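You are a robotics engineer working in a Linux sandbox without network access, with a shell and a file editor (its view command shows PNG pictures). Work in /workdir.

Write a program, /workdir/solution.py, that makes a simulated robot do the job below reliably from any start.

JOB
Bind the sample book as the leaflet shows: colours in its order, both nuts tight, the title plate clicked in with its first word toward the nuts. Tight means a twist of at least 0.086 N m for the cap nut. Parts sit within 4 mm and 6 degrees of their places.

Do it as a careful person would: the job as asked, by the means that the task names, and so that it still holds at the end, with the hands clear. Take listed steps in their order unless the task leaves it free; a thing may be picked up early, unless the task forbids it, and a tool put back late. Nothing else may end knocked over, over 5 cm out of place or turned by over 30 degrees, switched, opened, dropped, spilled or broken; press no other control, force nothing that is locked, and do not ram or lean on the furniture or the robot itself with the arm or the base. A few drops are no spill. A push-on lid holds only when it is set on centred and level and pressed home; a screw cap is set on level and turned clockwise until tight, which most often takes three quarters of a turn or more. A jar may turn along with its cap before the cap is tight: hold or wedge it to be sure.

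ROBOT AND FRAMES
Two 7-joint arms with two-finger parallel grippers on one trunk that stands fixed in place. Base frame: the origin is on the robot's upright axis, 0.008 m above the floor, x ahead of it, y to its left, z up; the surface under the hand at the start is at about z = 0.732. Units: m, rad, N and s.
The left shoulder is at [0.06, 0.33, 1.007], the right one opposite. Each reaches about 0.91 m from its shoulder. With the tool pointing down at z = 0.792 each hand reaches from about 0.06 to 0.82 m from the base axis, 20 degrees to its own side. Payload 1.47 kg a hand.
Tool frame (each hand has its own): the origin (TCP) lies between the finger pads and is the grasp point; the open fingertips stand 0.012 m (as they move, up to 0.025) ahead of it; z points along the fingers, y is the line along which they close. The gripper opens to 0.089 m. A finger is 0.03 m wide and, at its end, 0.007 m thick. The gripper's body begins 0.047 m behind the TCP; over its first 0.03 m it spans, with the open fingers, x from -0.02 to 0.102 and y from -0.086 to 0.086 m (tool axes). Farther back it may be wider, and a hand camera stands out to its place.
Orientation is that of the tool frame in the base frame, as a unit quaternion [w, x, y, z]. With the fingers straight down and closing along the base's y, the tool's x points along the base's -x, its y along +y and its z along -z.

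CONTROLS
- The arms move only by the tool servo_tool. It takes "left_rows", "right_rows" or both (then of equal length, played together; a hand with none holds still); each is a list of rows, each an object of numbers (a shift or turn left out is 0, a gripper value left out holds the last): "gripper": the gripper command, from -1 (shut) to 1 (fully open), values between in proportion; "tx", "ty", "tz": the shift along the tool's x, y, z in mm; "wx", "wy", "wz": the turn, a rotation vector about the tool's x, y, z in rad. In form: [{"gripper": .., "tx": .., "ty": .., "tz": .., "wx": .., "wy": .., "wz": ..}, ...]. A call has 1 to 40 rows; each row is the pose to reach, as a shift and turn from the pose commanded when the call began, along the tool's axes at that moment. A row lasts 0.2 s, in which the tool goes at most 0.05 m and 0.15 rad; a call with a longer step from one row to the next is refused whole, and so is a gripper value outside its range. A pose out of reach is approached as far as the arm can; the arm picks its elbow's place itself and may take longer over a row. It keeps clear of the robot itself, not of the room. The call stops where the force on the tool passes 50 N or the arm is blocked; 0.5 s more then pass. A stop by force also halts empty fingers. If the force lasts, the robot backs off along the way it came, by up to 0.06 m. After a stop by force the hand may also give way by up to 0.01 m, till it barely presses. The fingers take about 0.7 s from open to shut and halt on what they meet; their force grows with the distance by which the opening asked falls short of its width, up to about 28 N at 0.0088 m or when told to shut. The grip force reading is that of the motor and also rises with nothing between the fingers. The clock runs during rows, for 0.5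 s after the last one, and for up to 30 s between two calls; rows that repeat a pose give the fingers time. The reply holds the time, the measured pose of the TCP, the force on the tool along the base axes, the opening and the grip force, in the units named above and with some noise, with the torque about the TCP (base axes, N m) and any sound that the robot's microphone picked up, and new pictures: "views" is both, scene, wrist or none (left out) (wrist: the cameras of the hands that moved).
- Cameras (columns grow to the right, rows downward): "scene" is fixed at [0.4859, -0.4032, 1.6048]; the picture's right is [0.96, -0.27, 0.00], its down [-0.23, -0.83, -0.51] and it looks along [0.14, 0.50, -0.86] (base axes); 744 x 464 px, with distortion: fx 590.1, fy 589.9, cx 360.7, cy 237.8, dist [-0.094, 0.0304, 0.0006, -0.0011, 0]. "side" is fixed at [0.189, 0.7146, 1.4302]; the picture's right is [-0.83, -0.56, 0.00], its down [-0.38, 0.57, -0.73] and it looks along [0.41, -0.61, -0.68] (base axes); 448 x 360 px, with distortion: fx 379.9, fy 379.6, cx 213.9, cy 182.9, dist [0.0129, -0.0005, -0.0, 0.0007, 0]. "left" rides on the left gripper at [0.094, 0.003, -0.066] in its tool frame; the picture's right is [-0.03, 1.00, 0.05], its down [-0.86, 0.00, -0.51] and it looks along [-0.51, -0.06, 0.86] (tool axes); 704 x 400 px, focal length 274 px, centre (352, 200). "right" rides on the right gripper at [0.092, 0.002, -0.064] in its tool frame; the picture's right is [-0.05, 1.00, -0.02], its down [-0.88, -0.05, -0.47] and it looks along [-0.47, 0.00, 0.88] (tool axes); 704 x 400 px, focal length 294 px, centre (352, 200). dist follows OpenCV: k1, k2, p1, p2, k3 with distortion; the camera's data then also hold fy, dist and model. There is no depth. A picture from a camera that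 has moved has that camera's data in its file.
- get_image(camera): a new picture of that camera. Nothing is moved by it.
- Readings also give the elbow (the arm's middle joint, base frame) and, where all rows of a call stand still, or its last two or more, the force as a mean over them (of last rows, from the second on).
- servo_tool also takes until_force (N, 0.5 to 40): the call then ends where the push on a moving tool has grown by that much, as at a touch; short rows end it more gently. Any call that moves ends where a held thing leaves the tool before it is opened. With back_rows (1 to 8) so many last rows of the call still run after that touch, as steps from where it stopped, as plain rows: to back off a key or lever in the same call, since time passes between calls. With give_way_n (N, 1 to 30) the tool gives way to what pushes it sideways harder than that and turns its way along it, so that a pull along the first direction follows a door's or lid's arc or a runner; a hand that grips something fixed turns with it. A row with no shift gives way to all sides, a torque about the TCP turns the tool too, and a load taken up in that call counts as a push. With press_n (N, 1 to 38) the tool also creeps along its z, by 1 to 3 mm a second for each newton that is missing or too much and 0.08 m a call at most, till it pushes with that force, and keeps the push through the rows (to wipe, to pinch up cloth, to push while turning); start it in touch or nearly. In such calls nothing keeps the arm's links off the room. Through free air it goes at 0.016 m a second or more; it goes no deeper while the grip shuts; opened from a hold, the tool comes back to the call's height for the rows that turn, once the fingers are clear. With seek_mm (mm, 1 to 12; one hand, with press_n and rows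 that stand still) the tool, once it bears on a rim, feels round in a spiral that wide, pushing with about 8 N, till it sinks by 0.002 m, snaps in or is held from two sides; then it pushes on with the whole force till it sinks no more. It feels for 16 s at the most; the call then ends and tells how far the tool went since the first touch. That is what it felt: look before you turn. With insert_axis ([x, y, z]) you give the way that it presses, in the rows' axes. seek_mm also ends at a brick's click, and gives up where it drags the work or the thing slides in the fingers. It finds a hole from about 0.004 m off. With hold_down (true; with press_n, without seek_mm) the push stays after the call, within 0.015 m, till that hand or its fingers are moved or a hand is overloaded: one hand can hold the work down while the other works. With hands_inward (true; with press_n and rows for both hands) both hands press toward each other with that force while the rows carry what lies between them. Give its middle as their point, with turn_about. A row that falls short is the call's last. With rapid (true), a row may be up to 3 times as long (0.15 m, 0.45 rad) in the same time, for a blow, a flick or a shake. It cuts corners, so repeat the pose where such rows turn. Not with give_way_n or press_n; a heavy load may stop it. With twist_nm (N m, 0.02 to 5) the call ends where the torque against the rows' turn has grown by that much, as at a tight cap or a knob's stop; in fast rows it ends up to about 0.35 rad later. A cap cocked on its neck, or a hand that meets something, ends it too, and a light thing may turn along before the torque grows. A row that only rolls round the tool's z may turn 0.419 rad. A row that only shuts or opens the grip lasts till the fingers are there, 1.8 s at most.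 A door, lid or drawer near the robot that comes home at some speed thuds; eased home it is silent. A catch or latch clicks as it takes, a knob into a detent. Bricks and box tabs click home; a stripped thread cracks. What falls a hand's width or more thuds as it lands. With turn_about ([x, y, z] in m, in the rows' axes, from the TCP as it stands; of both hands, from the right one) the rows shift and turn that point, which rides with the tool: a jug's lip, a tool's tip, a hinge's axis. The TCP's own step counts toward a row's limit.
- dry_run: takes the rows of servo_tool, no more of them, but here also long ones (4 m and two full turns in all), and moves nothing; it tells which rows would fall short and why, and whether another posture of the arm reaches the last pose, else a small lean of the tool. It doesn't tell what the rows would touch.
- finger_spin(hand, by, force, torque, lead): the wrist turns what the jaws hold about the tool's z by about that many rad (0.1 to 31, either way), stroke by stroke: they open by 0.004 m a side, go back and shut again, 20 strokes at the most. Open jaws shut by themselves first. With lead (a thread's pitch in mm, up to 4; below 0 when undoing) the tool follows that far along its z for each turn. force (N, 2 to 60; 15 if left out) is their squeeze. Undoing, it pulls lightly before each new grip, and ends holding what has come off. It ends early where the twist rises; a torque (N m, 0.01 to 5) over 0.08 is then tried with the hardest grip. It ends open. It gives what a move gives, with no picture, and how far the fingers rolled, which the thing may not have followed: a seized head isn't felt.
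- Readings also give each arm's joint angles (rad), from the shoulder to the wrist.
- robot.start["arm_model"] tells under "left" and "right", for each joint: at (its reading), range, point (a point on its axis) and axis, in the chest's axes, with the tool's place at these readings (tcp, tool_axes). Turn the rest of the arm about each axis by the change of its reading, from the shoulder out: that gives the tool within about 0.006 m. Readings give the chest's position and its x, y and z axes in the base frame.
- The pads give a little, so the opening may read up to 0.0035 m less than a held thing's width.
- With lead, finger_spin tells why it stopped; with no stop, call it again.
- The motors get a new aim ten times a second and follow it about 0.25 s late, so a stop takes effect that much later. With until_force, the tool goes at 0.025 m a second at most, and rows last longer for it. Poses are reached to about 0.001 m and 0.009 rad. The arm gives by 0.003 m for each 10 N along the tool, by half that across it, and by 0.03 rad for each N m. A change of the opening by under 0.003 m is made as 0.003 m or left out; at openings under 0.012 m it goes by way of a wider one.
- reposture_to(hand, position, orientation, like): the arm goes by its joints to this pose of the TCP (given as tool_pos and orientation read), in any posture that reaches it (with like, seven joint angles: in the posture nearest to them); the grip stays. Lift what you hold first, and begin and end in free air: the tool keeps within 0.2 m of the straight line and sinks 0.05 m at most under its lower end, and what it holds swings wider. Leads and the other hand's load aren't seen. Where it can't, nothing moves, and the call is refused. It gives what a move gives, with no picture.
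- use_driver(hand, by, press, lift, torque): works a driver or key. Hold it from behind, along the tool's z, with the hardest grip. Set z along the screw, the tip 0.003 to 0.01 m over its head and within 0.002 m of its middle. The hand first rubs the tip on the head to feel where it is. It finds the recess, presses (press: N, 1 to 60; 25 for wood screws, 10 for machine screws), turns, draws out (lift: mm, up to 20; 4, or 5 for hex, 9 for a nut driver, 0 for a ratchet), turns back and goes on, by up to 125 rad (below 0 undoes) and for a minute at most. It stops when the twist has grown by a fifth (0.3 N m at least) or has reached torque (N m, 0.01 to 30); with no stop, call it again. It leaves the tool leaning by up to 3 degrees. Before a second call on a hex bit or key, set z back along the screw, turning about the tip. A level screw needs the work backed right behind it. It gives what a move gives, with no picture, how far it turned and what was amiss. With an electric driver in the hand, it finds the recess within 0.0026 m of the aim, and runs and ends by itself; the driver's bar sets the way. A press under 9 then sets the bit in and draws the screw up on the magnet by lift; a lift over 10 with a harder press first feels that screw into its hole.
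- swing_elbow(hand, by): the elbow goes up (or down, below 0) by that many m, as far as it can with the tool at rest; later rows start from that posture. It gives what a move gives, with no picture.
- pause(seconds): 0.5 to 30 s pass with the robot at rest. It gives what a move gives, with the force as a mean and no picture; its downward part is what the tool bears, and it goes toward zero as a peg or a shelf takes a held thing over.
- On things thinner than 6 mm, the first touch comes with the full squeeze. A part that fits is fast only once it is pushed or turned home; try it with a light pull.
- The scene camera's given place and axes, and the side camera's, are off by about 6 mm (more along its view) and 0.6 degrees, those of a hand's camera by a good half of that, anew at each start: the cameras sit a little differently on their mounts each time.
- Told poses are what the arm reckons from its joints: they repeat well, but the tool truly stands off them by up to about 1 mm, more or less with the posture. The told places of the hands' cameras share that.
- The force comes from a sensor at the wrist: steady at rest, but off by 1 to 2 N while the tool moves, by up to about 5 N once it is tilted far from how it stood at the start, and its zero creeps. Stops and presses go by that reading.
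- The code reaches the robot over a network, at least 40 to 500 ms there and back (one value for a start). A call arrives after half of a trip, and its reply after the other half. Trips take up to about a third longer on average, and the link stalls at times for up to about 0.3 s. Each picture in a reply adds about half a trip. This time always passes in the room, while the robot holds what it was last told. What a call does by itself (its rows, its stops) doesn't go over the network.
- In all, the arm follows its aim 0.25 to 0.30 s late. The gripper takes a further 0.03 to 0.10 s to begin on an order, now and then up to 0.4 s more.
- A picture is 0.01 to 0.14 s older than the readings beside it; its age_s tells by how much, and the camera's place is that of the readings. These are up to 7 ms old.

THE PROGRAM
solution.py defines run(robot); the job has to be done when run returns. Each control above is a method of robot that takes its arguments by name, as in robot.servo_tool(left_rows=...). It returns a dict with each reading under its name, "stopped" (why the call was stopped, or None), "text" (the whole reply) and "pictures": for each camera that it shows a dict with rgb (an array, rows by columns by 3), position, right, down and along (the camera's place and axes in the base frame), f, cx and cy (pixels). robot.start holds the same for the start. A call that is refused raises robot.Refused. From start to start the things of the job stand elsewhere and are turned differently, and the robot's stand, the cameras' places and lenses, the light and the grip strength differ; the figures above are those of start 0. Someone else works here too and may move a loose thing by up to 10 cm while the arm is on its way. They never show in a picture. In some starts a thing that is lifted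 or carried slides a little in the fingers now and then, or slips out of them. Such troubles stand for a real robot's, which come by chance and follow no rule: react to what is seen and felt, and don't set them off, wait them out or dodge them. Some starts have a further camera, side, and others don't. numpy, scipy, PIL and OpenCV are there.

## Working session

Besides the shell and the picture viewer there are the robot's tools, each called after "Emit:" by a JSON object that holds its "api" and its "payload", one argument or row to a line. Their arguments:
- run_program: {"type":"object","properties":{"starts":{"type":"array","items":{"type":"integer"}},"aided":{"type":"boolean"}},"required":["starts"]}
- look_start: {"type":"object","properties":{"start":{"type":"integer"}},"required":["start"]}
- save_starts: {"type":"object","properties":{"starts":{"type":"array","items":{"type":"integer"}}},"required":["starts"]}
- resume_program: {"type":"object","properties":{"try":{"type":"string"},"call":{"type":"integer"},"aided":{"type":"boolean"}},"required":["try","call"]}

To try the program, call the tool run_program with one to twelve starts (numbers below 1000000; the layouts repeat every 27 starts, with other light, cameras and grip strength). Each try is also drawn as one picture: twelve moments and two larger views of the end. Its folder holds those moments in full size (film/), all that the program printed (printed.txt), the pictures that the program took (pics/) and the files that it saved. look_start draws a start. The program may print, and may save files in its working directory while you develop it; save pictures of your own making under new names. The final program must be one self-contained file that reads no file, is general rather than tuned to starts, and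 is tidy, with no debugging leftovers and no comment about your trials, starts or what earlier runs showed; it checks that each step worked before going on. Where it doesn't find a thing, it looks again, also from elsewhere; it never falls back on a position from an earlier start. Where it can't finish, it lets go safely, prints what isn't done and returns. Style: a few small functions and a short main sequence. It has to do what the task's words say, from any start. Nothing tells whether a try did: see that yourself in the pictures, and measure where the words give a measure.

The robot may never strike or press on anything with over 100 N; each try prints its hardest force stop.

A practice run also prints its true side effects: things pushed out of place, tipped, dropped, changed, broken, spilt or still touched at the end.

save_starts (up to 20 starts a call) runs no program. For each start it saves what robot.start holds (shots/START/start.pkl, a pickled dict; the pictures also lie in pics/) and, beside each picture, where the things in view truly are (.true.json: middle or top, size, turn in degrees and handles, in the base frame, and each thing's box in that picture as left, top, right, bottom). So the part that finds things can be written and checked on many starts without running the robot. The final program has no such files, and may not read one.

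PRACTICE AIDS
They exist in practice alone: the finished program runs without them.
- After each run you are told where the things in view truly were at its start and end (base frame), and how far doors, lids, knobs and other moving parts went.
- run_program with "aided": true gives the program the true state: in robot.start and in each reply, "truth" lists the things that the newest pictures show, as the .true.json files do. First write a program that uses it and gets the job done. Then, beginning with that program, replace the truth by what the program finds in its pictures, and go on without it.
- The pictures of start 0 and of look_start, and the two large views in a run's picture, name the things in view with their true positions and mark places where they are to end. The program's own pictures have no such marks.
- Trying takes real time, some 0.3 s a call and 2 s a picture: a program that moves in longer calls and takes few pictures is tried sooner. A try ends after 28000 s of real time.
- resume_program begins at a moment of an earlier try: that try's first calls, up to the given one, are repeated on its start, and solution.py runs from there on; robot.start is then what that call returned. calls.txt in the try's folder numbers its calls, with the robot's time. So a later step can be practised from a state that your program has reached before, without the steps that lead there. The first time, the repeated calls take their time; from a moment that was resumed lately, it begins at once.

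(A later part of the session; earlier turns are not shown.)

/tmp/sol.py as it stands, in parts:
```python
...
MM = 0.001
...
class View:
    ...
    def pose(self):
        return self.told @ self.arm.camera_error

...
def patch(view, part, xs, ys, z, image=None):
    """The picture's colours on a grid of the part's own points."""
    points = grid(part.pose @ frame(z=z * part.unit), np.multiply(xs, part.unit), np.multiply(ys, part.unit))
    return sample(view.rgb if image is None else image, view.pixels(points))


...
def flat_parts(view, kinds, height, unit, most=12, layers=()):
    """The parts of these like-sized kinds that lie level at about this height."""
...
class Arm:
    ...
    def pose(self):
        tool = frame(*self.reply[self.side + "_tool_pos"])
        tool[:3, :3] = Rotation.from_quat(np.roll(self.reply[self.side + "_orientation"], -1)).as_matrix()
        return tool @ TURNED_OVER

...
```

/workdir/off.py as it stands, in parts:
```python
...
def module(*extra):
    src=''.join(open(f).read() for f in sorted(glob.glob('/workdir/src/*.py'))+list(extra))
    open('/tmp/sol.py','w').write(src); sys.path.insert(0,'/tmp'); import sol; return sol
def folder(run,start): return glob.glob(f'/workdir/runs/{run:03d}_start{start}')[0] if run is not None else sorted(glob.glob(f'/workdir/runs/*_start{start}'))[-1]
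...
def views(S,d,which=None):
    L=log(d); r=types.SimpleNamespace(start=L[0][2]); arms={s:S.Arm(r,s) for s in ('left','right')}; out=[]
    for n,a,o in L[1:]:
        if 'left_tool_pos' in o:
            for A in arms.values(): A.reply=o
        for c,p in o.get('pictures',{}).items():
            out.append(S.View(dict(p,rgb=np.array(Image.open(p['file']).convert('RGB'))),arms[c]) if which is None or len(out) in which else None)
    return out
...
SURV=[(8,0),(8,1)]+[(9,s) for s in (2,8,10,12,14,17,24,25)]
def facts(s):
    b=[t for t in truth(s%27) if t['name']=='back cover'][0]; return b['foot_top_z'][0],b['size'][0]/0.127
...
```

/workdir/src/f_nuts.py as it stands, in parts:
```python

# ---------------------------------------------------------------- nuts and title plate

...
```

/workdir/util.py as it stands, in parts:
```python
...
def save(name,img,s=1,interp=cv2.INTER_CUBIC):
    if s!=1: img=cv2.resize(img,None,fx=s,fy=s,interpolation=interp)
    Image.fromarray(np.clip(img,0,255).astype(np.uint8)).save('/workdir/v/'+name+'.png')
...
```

```bash
cd /workdir && cat > titletest.py <<'E'
from off import *
np.set_printoptions(suppress=True,linewidth=200,precision=2)
S=module(); MM=0.001; ims=[]
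def lettering():
    c=cv2.putText(np.zeros((80,560),np.uint8),"BOOK CLOTHS",(10,60),cv2.FONT_HERSHEY_SIMPLEX,2,255,8)
    x,y,w,h=cv2.boundingRect(c)
    return cv2.GaussianBlur(cv2.resize(np.float32(c[y:y+h,x:x+w]),(192,18),interpolation=cv2.INTER_AREA),(0,0),2)
T=lettering()
def read(v,p):
    im=S.patch(v,p,np.arange(-4,4.1,0.25),np.arange(-26,26.1,0.25),3.5).mean(2).T
    im=np.ascontiguousarray(im)
    sc=[cv2.matchTemplate(-im,np.ascontiguousarray(t),cv2.TM_CCOEFF_NORMED).max() for t in (T,T[::-1,::-1])]
    pr=im[6:27].min(0); g=(pr[104-18:104-12].mean()-pr[104+13:104+19].mean())/(im.max()-im.min())
    im=np.dstack([(im-im.min())/(im.max()-im.min())*255]*3).astype(np.uint8); im=np.vstack([im,np.zeros((14,209,3),np.uint8)])
    cv2.putText(im,'%.2f %.2f g %.2f q %.2f'%(*sc,g,p.quality),(2,44),0,0.4,(255,255,0),1); ims.append(im)
for r,s in SURV:
    z,u=facts(s); u*=MM
    for v in views(S,folder(r,s),[6,7,8,9])[6:10]:
        for p in S.flat_parts(v,['title plate'],z+0.01,u): read(v,p); print(s,round((p.pose[2,3]-z)*1000,1),end='; ')
for v in views(S,folder(13,24))[-6:]:
    for p in S.flat_parts(v,['title plate'],0.76,1.03*MM): read(v,p)
ims.append(np.dstack([np.pad(T,8)]*3).astype(np.uint8))
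save('a',tile(ims,6))
E
python titletest.py
```

```text
0 15.0; 0 11.4; 0 8.3; 0 3.2; 0 8.2; 0 10.5; 0 7.5; 1 9.5; 1 19.2; 1 9.3; 1 3.1; 1 3.1; 1 13.9; 1 4.6; 1 4.5; 1 5.4; 1 15.6; 2 19.5; 2 -4.5; 2 5.7; 2 16.3; 2 5.4; 2 5.4; 2 -2.9; 2 14.0; 2 9.3; 2 -3.0; 8 1.3; 8 20.5; 8 7.7; 8 9.1; 8 0.7; 8 17.0; 8 8.1; 8 0.9; 8 2.1; 8 15.6; 8 7.2; 8 6.3; 8 9.3; 10 15.3; 10 11.6; 10 3.0; 10 3.8; 12 16.9; 12 4.2; 12 15.3; 12 7.2; 12 2.4; 12 5.8; 12 3.1; 12 -3.3; 12 12.6; 14 15.4; 14 5.1; 14 5.1; 14 4.4; 14 0.5; 14 12.7; 14 0.8; 14 8.4; 14 8.7; 14 2.6; 14 3.7; 14 13.0; 14 4.3; 17 7.4; 17 15.1; 17 7.8; 17 5.3; 17 2.1; 17 -1.4; 17 2.9; 17 12.0; 17 1.3; 17 7.6; 17 8.8; 17 5.6; 17 4.4; 17 13.1; 24 4.6; 24 15.4; 24 2.9; 24 1.9; 24 13.3; 24 1.7; 24 7.4; 24 6.8; 24 3.5; 25 -3.5; 25 16.7; 25 6.3; 25 -3.4; 25 14.7; 25 7.0; 25 6.7; 25 5.2; 25 -1.5; 25 13.4; 
```

View /workdir/v/a.png

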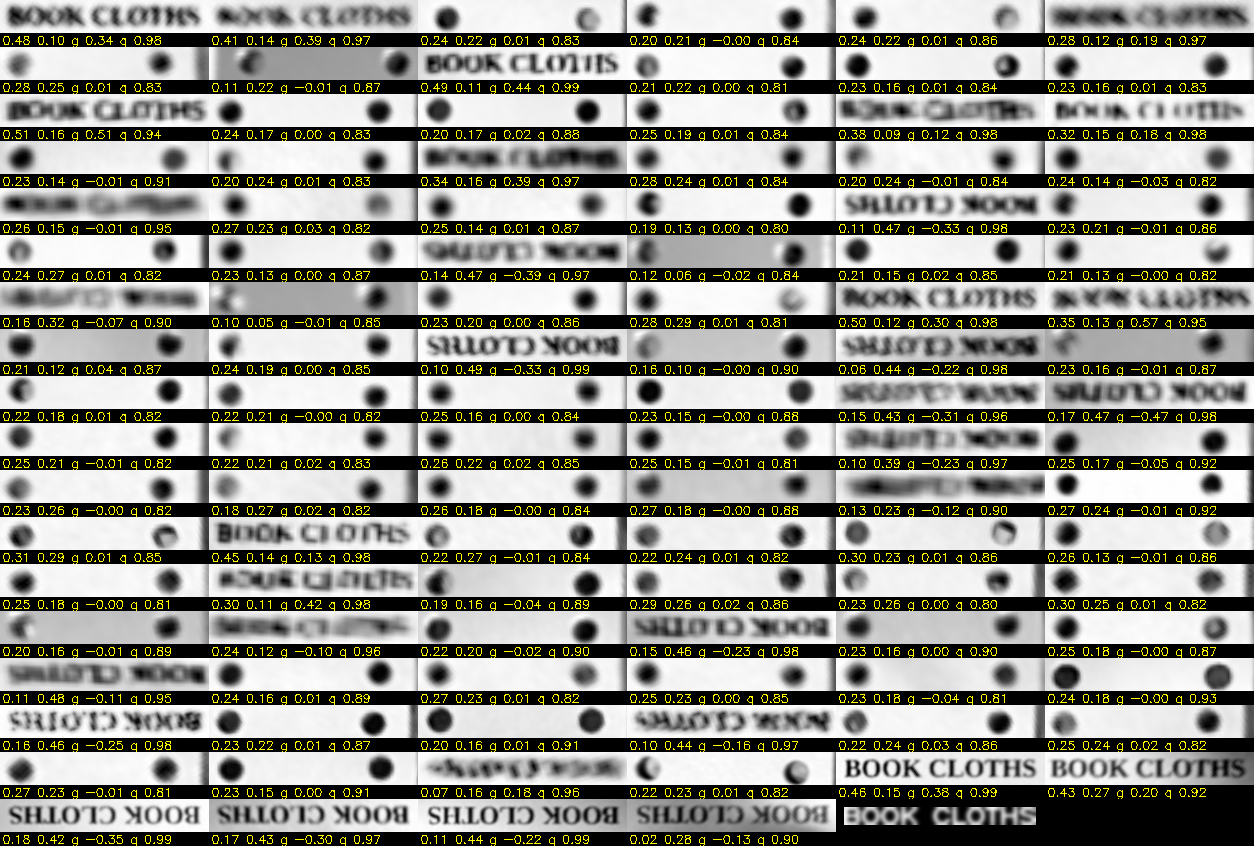

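```bash
cd /workdir && wc -l src/*.py && cat src/a_core.py src/b_view.py
```

```text
   60 src/a_core.py
   58 src/b_view.py
  353 src/c_vision.py
  106 src/d_arm.py
  326 src/e_job.py
   11 src/f_nuts.py
  914 total
"""Binds the sample book: leaves and spacers in the leaflet's order, cover, strip, nuts and title plate.

Poses are 4 x 4 matrices in the base frame. A part's frame lies on its underside, midway between its
holes, with x toward the book's free end. A hand's frame is its tool frame turned over, so that z
points up when the fingers point down, and x points away from the hand's camera.
"""
from copy import copy
from dataclasses import dataclass, replace

import cv2
import numpy as np
from numpy.linalg import inv, norm
from scipy.optimize import linear_sum_assignment
from scipy.spatial.transform import Rotation

MM = 0.001
QUARTER = np.pi / 2
TURNED_OVER = np.diag([-1.0, 1.0, -1.0, 1.0])
FULL_OPENING = 0.0888
NOMINAL_TABLE = 0.74
UPRIGHT_REACH = 0.705  # from the shoulder, with the fingers pointing down
TRAVEL = 0.115  # the height over the table at which a loaded hand clears everything
ELBOW_UP = [0.2, 0.0, 0.0, 2.0, 0.0, 1.2, -1.5]
LOOKING_AHEAD = [0.5, 0.3, -0.2, 1.8, 0.0, 0.5, -2.6]


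class Trouble(Exception):
    """A step that did not work."""


# ---------------------------------------------------------------- geometry

def frame(x=0.0, y=0.0, z=0.0, yaw=0.0, pitch=0.0, roll=0.0):
    (cy, cp, cr), (sy, sp, sr) = np.cos([yaw, pitch, roll]), np.sin([yaw, pitch, roll])
    return np.array([[cy * cp, cy * sp * sr - sy * cr, cy * sp * cr + sy * sr, x],
                     [sy * cp, sy * sp * sr + cy * cr, sy * sp * cr - cy * sr, y],
                     [-sp, cp * sr, cp * cr, z],
                     [0.0, 0.0, 0.0, 1.0]])


def coordinates(pose):
    return np.r_[pose[:3, 3], Rotation.from_matrix(pose[:3, :3]).as_euler("ZYX")]


def apply(pose, points):
    return np.asarray(points) @ pose[:3, :3].T + pose[:3, 3]


def raised(pose, height):
    return frame(z=height) @ pose


def wrapped(angle):
    return (angle + np.pi) % (2 * np.pi) - np.pi


def fingertip(opening):
    """How far the fingertips stand beyond the tool's centre at this opening."""
    return np.sqrt(0.055 ** 2 - (opening / 2 - 0.009) ** 2) - 0.030


# ---------------------------------------------------------------- pictures

class View:
    """One picture of a hand's camera."""

    def __init__(self, picture, arm):
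        self.arm, self.hand, self.opening, self.held = arm, arm.pose, arm.opening, arm.held
        self.told = frame(*picture["position"])
        self.told[:3, :3] = Rotation.from_matrix(np.c_[picture["right"], picture["down"], picture["along"]]).as_matrix()
        self.focal, self.middle = picture["f"], np.array([picture["cx"], picture["cy"]]) - 0.5
        self.rgb = cv2.GaussianBlur(np.asarray(picture["rgb"], np.float32) / 255, (0, 0), 0.6)
        self.lab = cv2.cvtColor(self.rgb, cv2.COLOR_RGB2Lab)

    @property
    def pose(self):
        return self.told @ self.arm.camera_error

    def from_hand(self):
        """The same view, placed in the hand's frame."""
        view = copy(self)
        view.told, view.hand = inv(self.hand) @ self.told, np.eye(4)
        return view

    def pixels(self, points, nudge=np.eye(4)):
        local = apply(inv(self.pose @ nudge), points)
        return self.focal * local[..., :2] / np.maximum(local[..., 2:], MM) + self.middle

    def point(self, pixels, height):
        """Where the rays through these pixels meet a level plane."""
        flat = (np.asarray(pixels, float) - self.middle) / self.focal
        rays = flat @ self.pose[:3, :2].T + self.pose[:3, 2]
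        return self.pose[:3, 3] + rays * (height - self.pose[2, 3]) / rays[..., 2:]

    def shows(self, points):
        """Which points lie within the picture and not behind the fingers or what they hold."""
        seen = (np.abs(self.pixels(points) - self.middle) < self.middle - 3).all(-1)
        eye = apply(inv(self.hand), self.pose[:3, 3])
        rays = apply(inv(self.hand), points) - eye
        for x in (-0.016, 0.0, 0.016):
            share = (x - eye[0]) / np.maximum(rays[..., 0], 1e-6)
            out = np.abs(eye[1] + share * rays[..., 1]) - self.opening / 2
            up = eye[2] + share * rays[..., 2] + fingertip(self.opening)
            seen &= ~((share < 1) & (up > -0.003) & (out > -0.001) & (out < 0.010 + 0.5 * up))
        if self.held:
            share = (self.held.pose[2, 3] - eye[2]) / np.minimum(rays[..., 2], -1e-6)
            seen &= (share > 0.85) | (self.held.gap(eye + share[..., None] * rays) > 0.003)
        return seen


def sample(image, pixels):
    return cv2.remap(image, np.float32(pixels), None, cv2.INTER_LINEAR, borderMode=cv2.BORDER_REPLICATE)


def grid(pose, xs, ys):
    x, y = np.meshgrid(xs, ys)
    return apply(pose, np.dstack([x, y, 0 * x]))
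```

```bash
cd /workdir && cat src/c_vision.py
```

```text
# ---------------------------------------------------------------- shapes, in mm at nominal size

SLABS = {  # near end, far end, half width, thickness
    "back cover": (-10.3, 115.8, 26.6, 3.3),
    "front cover": (-10.3, 115.8, 26.6, 3.3),
    "leaf": (-10.4, 114.5, 26.0, 2.0),
    "spacer": (-10.4, 10.4, 26.0, 2.7),
    "brass strip": (-10.4, 10.4, 26.0, 2.7),
    "title plate": (-11.7, 11.7, 30.0, 3.5),
    "nut": (-7.2, 7.2, 7.2, 13.6),
}
POSTS = (-17.26, 17.26)
POST_RADIUS, POST_TOP, HOLE_RADIUS = 2.25, 51.8, 2.7
NUT_RADIUS, NUT_TOP, NUT_SHOULDER, NUT_COLLAR = 7.1, 13.6, 3.4, 4.6
CLOTH_START, CLOTH_TOP = 14.6, 4.7
FRAME_MIDDLE, FRAME_TOP = 66.2, 5.3
PANELS = [(x, y, 0) for x in (176.7, 91.8) for y in (156, 78, 0, -78, -156)]  # lower edges of the leaflet's steps
LEAF_COUNT = 7


@dataclass
class Part:
    kind: str
    pose: np.ndarray
    unit: float  # metres for each nominal millimetre
    quality: float = 0.0
    colour: np.ndarray = None
    layers: tuple = ()  # what is threaded on its posts

    @property
    def middle(self):
        near, far, _, top = np.multiply(SLABS[self.kind], self.unit)
        return apply(self.pose, [(near + far) / 2, 0, top / 2 if self.kind == "nut" else 0])

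    @property
    def height(self):
        return sum(SLABS[kind][3] for kind in (self.kind, *self.layers))

    def gap(self, points):
        """How far outside the part's outline the points lie."""
        near, far, half, _ = np.multiply(SLABS[self.kind], self.unit)
        local = apply(inv(self.pose), points)
        return np.max([near - local[..., 0], local[..., 0] - far, np.abs(local[..., 1]) - half], axis=0)


def line(a, b):
    """Points along an edge, each with the edge's direction."""
    a, b = np.array(a, float), np.array(b, float)
    count = int(np.clip(norm(b - a) / 1.5, 4, 20))
    return np.c_[np.linspace(a, b, count + 2)[1:-1], np.tile((b - a) / norm(b - a), (count, 1))]


def arc(x, y, z, radius, facing=0.0, span=2 * np.pi):
    count = int(span * (3 + radius / 2))
    angle = facing + span * ((np.arange(count) + 0.5) / count - 0.5)
    c, s = np.cos(angle), np.sin(angle)
    return np.c_[x + radius * c, y + radius * s, z + 0 * c, -s, c, 0 * c]


def box(eye, near, far, half, low, top):
    """The four sides of a box: their upper edges, and the lower ones of those that face the eye."""
    sides = [((near, -half), (near, half), eye[0] < near), ((near, -half), (far, -half), eye[1] < -half),
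             ((near, half), (far, half), eye[1] > half), ((far, -half), (far, half), eye[0] > far)]
    return [np.vstack([line((*a, z), (*b, z)) for z in {top, low if facing else top}]) for a, b, facing in sides]


def flanks(eye, y, radius, low, top):
    """The two outlines of an upright cylinder."""
    toward = np.arctan2(eye[1] - y, eye[0])
    graze = np.arccos(min(radius / np.hypot(eye[0], eye[1] - y), 1))
    feet = [(radius * np.cos(a), y + radius * np.sin(a)) for a in (toward - graze, toward + graze)]
    return np.vstack([line((*foot, low), (*foot, top)) for foot in feet])


def post(eye, y, foot):
    away = np.arctan2(y - eye[1], -eye[0])
    return np.vstack([flanks(eye, y, POST_RADIUS, foot, POST_TOP - 2), arc(0, y, POST_TOP, 1.2, away, 3),
                      arc(0, y, foot, POST_RADIUS, away + np.pi, 2)])


def nut_edges(eye, upright):
    """The edges that stand out on a shiny cap nut as it stands, lies or stands on its head."""
    toward = np.arctan2(eye[1], eye[0])
    if upright > 0.7:
        return [arc(0, 0, NUT_TOP, NUT_RADIUS, facing, np.pi) for facing in (0, np.pi)]
    bore = [arc(0, 0, 0, POST_RADIUS)] if eye[2] < -0.4 * norm(eye[:2]) else []
    if upright < -0.7:
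        return bore + [arc(0, 0, NUT_SHOULDER, NUT_RADIUS, toward + np.pi, np.pi), arc(0, 0, NUT_TOP, NUT_RADIUS, toward, np.pi)]
    streaks = [line((x, y, 5), (x, y, 12)) for x, y in arc(0, 0, 0, NUT_RADIUS, toward, 1.4)[::2, :2]]
    rims = [arc(0, 0, z, radius, toward + np.pi * facing, 2.0) for z, radius, facing in
            ((0, NUT_COLLAR, eye[2] < 0), (NUT_SHOULDER, NUT_RADIUS, False), (NUT_TOP, NUT_RADIUS, eye[2] > NUT_TOP))]
    return bore + rims + [flanks(eye, 0, NUT_RADIUS, NUT_SHOULDER + 1, NUT_TOP - 2), np.vstack(streaks)]


def edges(part, eye):
    """The part's edges as seen from the eye, feature by feature."""
    if part.kind == "nut":
        return nut_edges(eye, part.pose[2, 2])
    near, far, half, top = SLABS[part.kind]
    holes = [arc(0, y, top, HOLE_RADIUS) for y in POSTS]
    outline = box(eye, near, far, half, 0, top)
    if part.kind == "leaf":
        cloth = box(eye, CLOTH_START, far - 0.6, half - 0.6, CLOTH_TOP - 0.7, CLOTH_TOP - 0.7)
        return [np.vstack(box(eye, near, CLOTH_START, half, 0, top)[:3])] + cloth + holes
    if part.kind == "front cover":
        rims = [box(eye, FRAME_MIDDLE - a, FRAME_MIDDLE + a, b, FRAME_TOP, FRAME_TOP) for a, b in ((33.2, 15), (30.1, 11.9))]
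        return outline + [np.vstack(rim) for rim in rims] + [np.vstack(holes)]
    if part.kind == "back cover":
        if part.layers:
            outline = [np.vstack(box(eye, *SLABS["spacer"][:3], part.height, part.height)[:3])]
        return outline + [post(eye, y, part.height) for y in POSTS]
    return outline if part.kind == "title plate" else outline + holes


# ---------------------------------------------------------------- fitting shapes to pictures

def visible_edges(view, part):
    """The edge points that the view shows, and the number of the feature that each belongs to."""
    features = edges(part, apply(inv(part.pose), view.pose[:3, 3]) / part.unit)
    points = np.vstack(features)
    numbers = np.repeat(np.arange(len(features)), [len(feature) for feature in features])
    seen = view.shows(apply(part.pose, points[:, :3] * part.unit))
    return points[seen], numbers[seen]


def projected(view, part, points):
    """Edge points as pixels, with unit vectors along and across the edge."""
    pixels = view.pixels(apply(part.pose, points[:, :3] * part.unit))
    along = view.pixels(apply(part.pose, (points[:, :3] + 0.1 * points[:, 3:]) * part.unit)) - pixels
    along /= norm(along, axis=1, keepdims=True) + 1e-12
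    return pixels, along, along[:, ::-1] * [1, -1]


def contrast(view, spots, across, along):
    """How fast the colour changes at the spots in the direction across."""
    rise = sum(sample(view.lab, spots + (k * along + 0.75 * across)[:, None])
               - sample(view.lab, spots + (k * along - 0.75 * across)[:, None]) for k in (-1, 0, 1))
    return norm(rise, axis=2) / 4.5


def nearest_edges(view, pixels, along, across, reach):
    """How far across from each pixel the picture has an edge, and how sure that is."""
    steps = np.arange(-2.5 * reach - 1, 2.5 * reach + 1.1, 0.5)
    strength = contrast(view, pixels[:, None] + steps[:, None] * across[:, None], across, along)
    before, here, after = strength[:, :-2], strength[:, 1:-1], strength[:, 2:]
    peak = (here > before) & (here >= after)
    offset = steps[1:-1] + 0.25 * peak * (after - before) / np.maximum(2 * here - before - after, 1e-6)
    sure = peak * here ** 2 / (here ** 2 + 4) * np.exp(-0.5 * (offset / reach) ** 2)
    best = np.arange(len(pixels)), (sure * here).argmax(1)
    return offset[best], sure[best]


def quality(views, part, shifts=np.zeros((1, 3))):
    """From 0 to 1 for each shift of the part: how well the pictures have edges along each of its features."""
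    scores = []
    for view in views:
        points, numbers = visible_edges(view, part)
        if len(points) < 20:
            return np.zeros(len(shifts))
        _, along, across = projected(view, part, points)
        spots = view.pixels(apply(part.pose, points[:, None, :3] * part.unit) + shifts)
        good, bad = contrast(view, spots, across, along) ** 2, contrast(view, spots, along, across) ** 2
        agreement = (good - bad) / (good + bad + 1)
        scores += [agreement[numbers == n].mean(0) for n in set(numbers) if (numbers == n).sum() >= 6]
    return np.exp(np.log(np.maximum(scores, 0.03)).mean(0)) if scores else np.zeros(len(shifts))


def scan(views, part, reach):
    """The part at the best of the places within reach that lie level with it."""
    steps = np.arange(-reach, reach + MM / 2, MM)
    shifts = grid(np.eye(4), steps, steps).reshape(-1, 3)
    scores = quality(views, part, shifts)
    return replace(part, pose=frame(*shifts[scores.argmax()]) @ part.pose, quality=scores.max())


def fit(views, part, spread, reach=3.0, calibrating=False):
    """The part, moved till its edges lie on those in the views.

    The spread tells how far off its six coordinates may be. When calibrating, the part's size
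    and the error in the camera's place are found too.
    """
    camera_spread = [0.04] + [3 * MM] * 3 + [0.006] * 3
    spread = np.r_[spread, camera_spread if calibrating else np.zeros(7)]
    basis = np.diag(spread)[spread > 0]
    state = np.zeros(len(basis))

    def moved(change):
        return replace(part, pose=part.pose @ frame(*change[:6]), unit=part.unit * (1 + change[6]))

    def pixels_after(view, points, change):
        there = moved(change)
        return view.pixels(apply(there.pose, points[:, :3] * there.unit), frame(*change[7:]))

    for width in np.r_[np.geomspace(reach, 0.8, 6), 0.8]:
        stiffness, pull, change = np.eye(len(basis)), -state, state @ basis
        for view in views:
            points = visible_edges(view, moved(change))[0]
            if len(points):
                pixels = pixels_after(view, points, change)
                _, along, across = projected(view, moved(change), points)
                offset, sure = nearest_edges(view, pixels, along, across, width)
                slopes = np.array([((pixels_after(view, points, change + 1e-3 * b) - pixels) * across).sum(1)
                                   for b in basis]) / 1e-3
                stiffness = stiffness + (slopes * sure) @ slopes.T / (3 * width) ** 2
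                pull = pull + slopes @ (sure * offset) / (3 * width) ** 2
        state = state + np.linalg.solve(stiffness, pull)
    if calibrating:
        views[0].arm.camera_error = views[0].arm.camera_error @ frame(*(state @ basis)[7:])
    found = moved(state @ basis)
    return replace(found, quality=quality(views, found)[0])


LYING_FLAT = (5 * MM, 5 * MM, 8 * MM, 0.08, 0, 0)
ON_THE_TABLE = (3 * MM, 3 * MM, 0, 0.05, 0, 0)
IN_THE_FINGERS = (2 * MM, 0.5 * MM, MM, 0.01, 0.02, 0.01)
SURE = 0.8


def best(parts):
    return max(parts, key=lambda part: part.quality)


def refit(views, part, spread, enough, shifts):
    """Like fit, but if that is not good enough, it also starts from these shifted poses."""
    found = fit(views, part, spread, reach=4)
    if found.quality < enough:
        found = best([found] + [fit(views, replace(part, pose=part.pose @ shift), spread, reach=4) for shift in shifts])
    return fit(views, found, spread, reach=2)


def edge_field(view, points):
    """The picture's edges on a grid of points, as complex numbers of twice their normal's angle."""
    lab = cv2.GaussianBlur(sample(view.lab, view.pixels(points)), (0, 0), 0.7)
    rise = np.gradient(lab, axis=1) + 1j * np.gradient(lab, axis=0)
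    return view.shows(points) * (rise ** 2).sum(2) / ((np.abs(rise) ** 2).sum(2) + 4)


def outlines(view, height, length, kernel, yaws, most):
    """The poses at which a level outline stands out best; the kernel gives its edges as edge_field does."""
    cell = max(length / 80, 0.9 * MM)
    level = frame(*view.pose[:2, 3], height, coordinates(view.hand)[3])
    above = view.pose[2, 3] - height
    points = grid(level, np.arange(-0.2 * above, 1.25 * above, cell), np.arange(-1.25 * above, 1.25 * above, cell))
    margin = int(0.6 * length / cell) + 3
    field = np.pad(edge_field(view, points), margin)
    field = np.float32(np.dstack([field.real, field.imag]))
    y, x = np.mgrid[-margin:margin + 1, -margin:margin + 1]
    turned = [kernel((x + 1j * y) * np.exp(-1j * yaw), cell) * np.exp(2j * yaw) for yaw in yaws]
    scores = [cv2.matchTemplate(field, np.float32(np.dstack([k.real, k.imag])), cv2.TM_CCORR) for k in turned]
    score, yaw = np.max(scores, 0), np.take(yaws, np.argmax(scores, 0))
    for _ in range(most):
        _, top, _, (column, row) = cv2.minMaxLoc(score)
        if top < 0.3:
            return
        cv2.circle(score, (column, row), 15, 0, -1)
        yield frame(*points[row, column], coordinates(level)[3] + yaw[row, column])


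def rectangles(view, height, length, width, most):
    def kernel(cells, cell):
        u, v = np.abs(cells.real) - length / 2 / cell, np.abs(cells.imag) - width / 2 / cell
        ends, sides = np.exp(-u ** 2 / 4) * (v < 0), np.exp(-v ** 2 / 2) * (u < 0)
        return 0.4 * ends / ends.sum() - 0.6 * sides / sides.sum()

    return outlines(view, height, length, kernel, np.radians(np.arange(0, 180, 4)), most)


def rings(view, height, radius, most):
    def kernel(cells, cell):
        rim = np.exp(-(np.abs(cells) - radius / cell) ** 2 / 2)
        return rim / rim.sum() * np.exp(2j * np.angle(cells))

    return outlines(view, height, 2 * radius, kernel, [0.0], most)


def patch(view, part, xs, ys, z, image=None):
    """The picture's colours on a grid of the part's own points."""
    points = grid(part.pose @ frame(z=z * part.unit), np.multiply(xs, part.unit), np.multiply(ys, part.unit))
    return sample(view.rgb if image is None else image, view.pixels(points))


def whole(view, part):
    near, far, half, _ = np.multiply(SLABS[part.kind], part.unit)
    return view.shows(grid(part.pose, np.linspace(near, far, 8), np.linspace(-half, half, 5))).mean() > 0.9


def face_colour(view, part):
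    near, far, _, top = SLABS[part.kind]
    return np.median(patch(view, part, np.linspace(-7, 7, 9) + (near + far) / 2, np.linspace(-9, 9, 9), top), (0, 1))


def flat_parts(view, kinds, height, unit, most=12, layers=()):
    """The parts of these like-sized kinds that lie level at about this height."""
    near, far, half, _ = np.multiply(SLABS[kinds[0]], unit)
    top = unit * sum(SLABS[kind][3] for kind in (kinds[0], *layers))
    yaws = [QUARTER] if far - near < 2 * half else [0, np.pi]
    found = []
    for middle in rectangles(view, height + top, *sorted([far - near, 2 * half], reverse=True), most):
        if all(norm(middle[:2, 3] - other.middle[:2]) > half for other in found):
            poses = [middle @ frame(yaw=yaw) @ frame(-(near + far) / 2, 0, -top) for yaw in yaws]
            part = best(fit([view], Part(kind, pose, unit, layers=layers), LYING_FLAT) for kind in kinds for pose in poses)
            if part.quality > SURE and whole(view, part):
                found.append(replace(part, colour=face_colour(view, part)))
    return found


def nut_at(views, middle, unit, turns):
    """The nut near this point, in whichever of its attitudes suits the views best."""
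    attitudes = [(0, 0), (0, np.pi)] + [(yaw, QUARTER) for yaw in np.arange(turns) * 2 * np.pi / turns]
    poses = [frame(*middle, yaw, pitch) @ frame(z=-unit * NUT_TOP / 2) for yaw, pitch in attitudes]
    return best(scan(views, Part("nut", pose, unit), 0.005) for pose in poses)


def tint(colour):
    """A colour's hue as a unit vector, which shrinks toward zero for greys."""
    chroma = colour - colour.mean(-1, keepdims=True)
    return chroma / np.maximum(norm(chroma, axis=-1, keepdims=True), 0.25 * colour.max(-1, keepdims=True) + 0.05)


def brassy(colour):
    red, green, blue = colour + 0.02
    return np.log(green ** 2 / (red * blue)) > 0.33


def find_leaflet(view, table):
    """The standing leaflet, found by its pattern of drawings and blank paper."""
    ink = [np.add(panel, (*spot, 0)) for panel in PANELS for spot in ((37, 20), (30, 0), (24, -20))]
    ink += [(x, y, 0) for x in (-9, 42) for y in (10, -20, -50, -108, -182)] + [(-9, 100, 0), (-9, 190, 0)]
    paper = [np.add(panel, (*spot, 0)) for panel in PANELS for spot in ((60, -22), (8, 25), (4, 0))]
    paper += [(6, y, 0) for y in range(-190, 110, 40)] + [(60, 180, 0), (65, -55, 0), (45, -78, 0)]
    points, pattern = np.vstack(ink + paper) * MM, np.r_[np.zeros(len(ink)), np.ones(len(paper))]
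    feet = grid(frame(z=table), np.arange(0.68, 1.02, 0.005), np.arange(-0.25, 0.4, 0.008)).reshape(-1, 3)
    blank = cv2.GaussianBlur(view.rgb.min(2), (0, 0), 1.5)
    guesses = []
    for yaw in np.arange(-0.4, 0.41, 0.04):
        for size in (0.94, 0.98, 1.02, 1.06):
            leaning = frame(yaw=yaw, pitch=-1.055)
            values = sample(blank, view.pixels(feet[:, None] + apply(leaning, points * size)))
            match = values @ (pattern - pattern.mean()) / ((values.std(1) + 0.02) * pattern.std() * len(pattern))
            guesses.append(Part("leaflet", frame(*feet[match.argmax()]) @ leaning, size * MM, match.max()))
    return best(guesses)


def leaflet_colours(view, leaflet):
    """The colour of the leaf that each step adds: the deepest in its drawing, against the paper's white."""
    colours = []
    for x, y, _ in PANELS[1:LEAF_COUNT + 1]:
        pixels = patch(view, leaflet, x + np.arange(24, 62), y + np.arange(-28, 10), 0).reshape(-1, 3)
        pixels, share = pixels[pixels.min(1).argsort()], len(pixels) // 6
        colours.append(np.median(pixels[:share], 0) / np.median(pixels[-share // 2:], 0))
    return np.array(colours)
```

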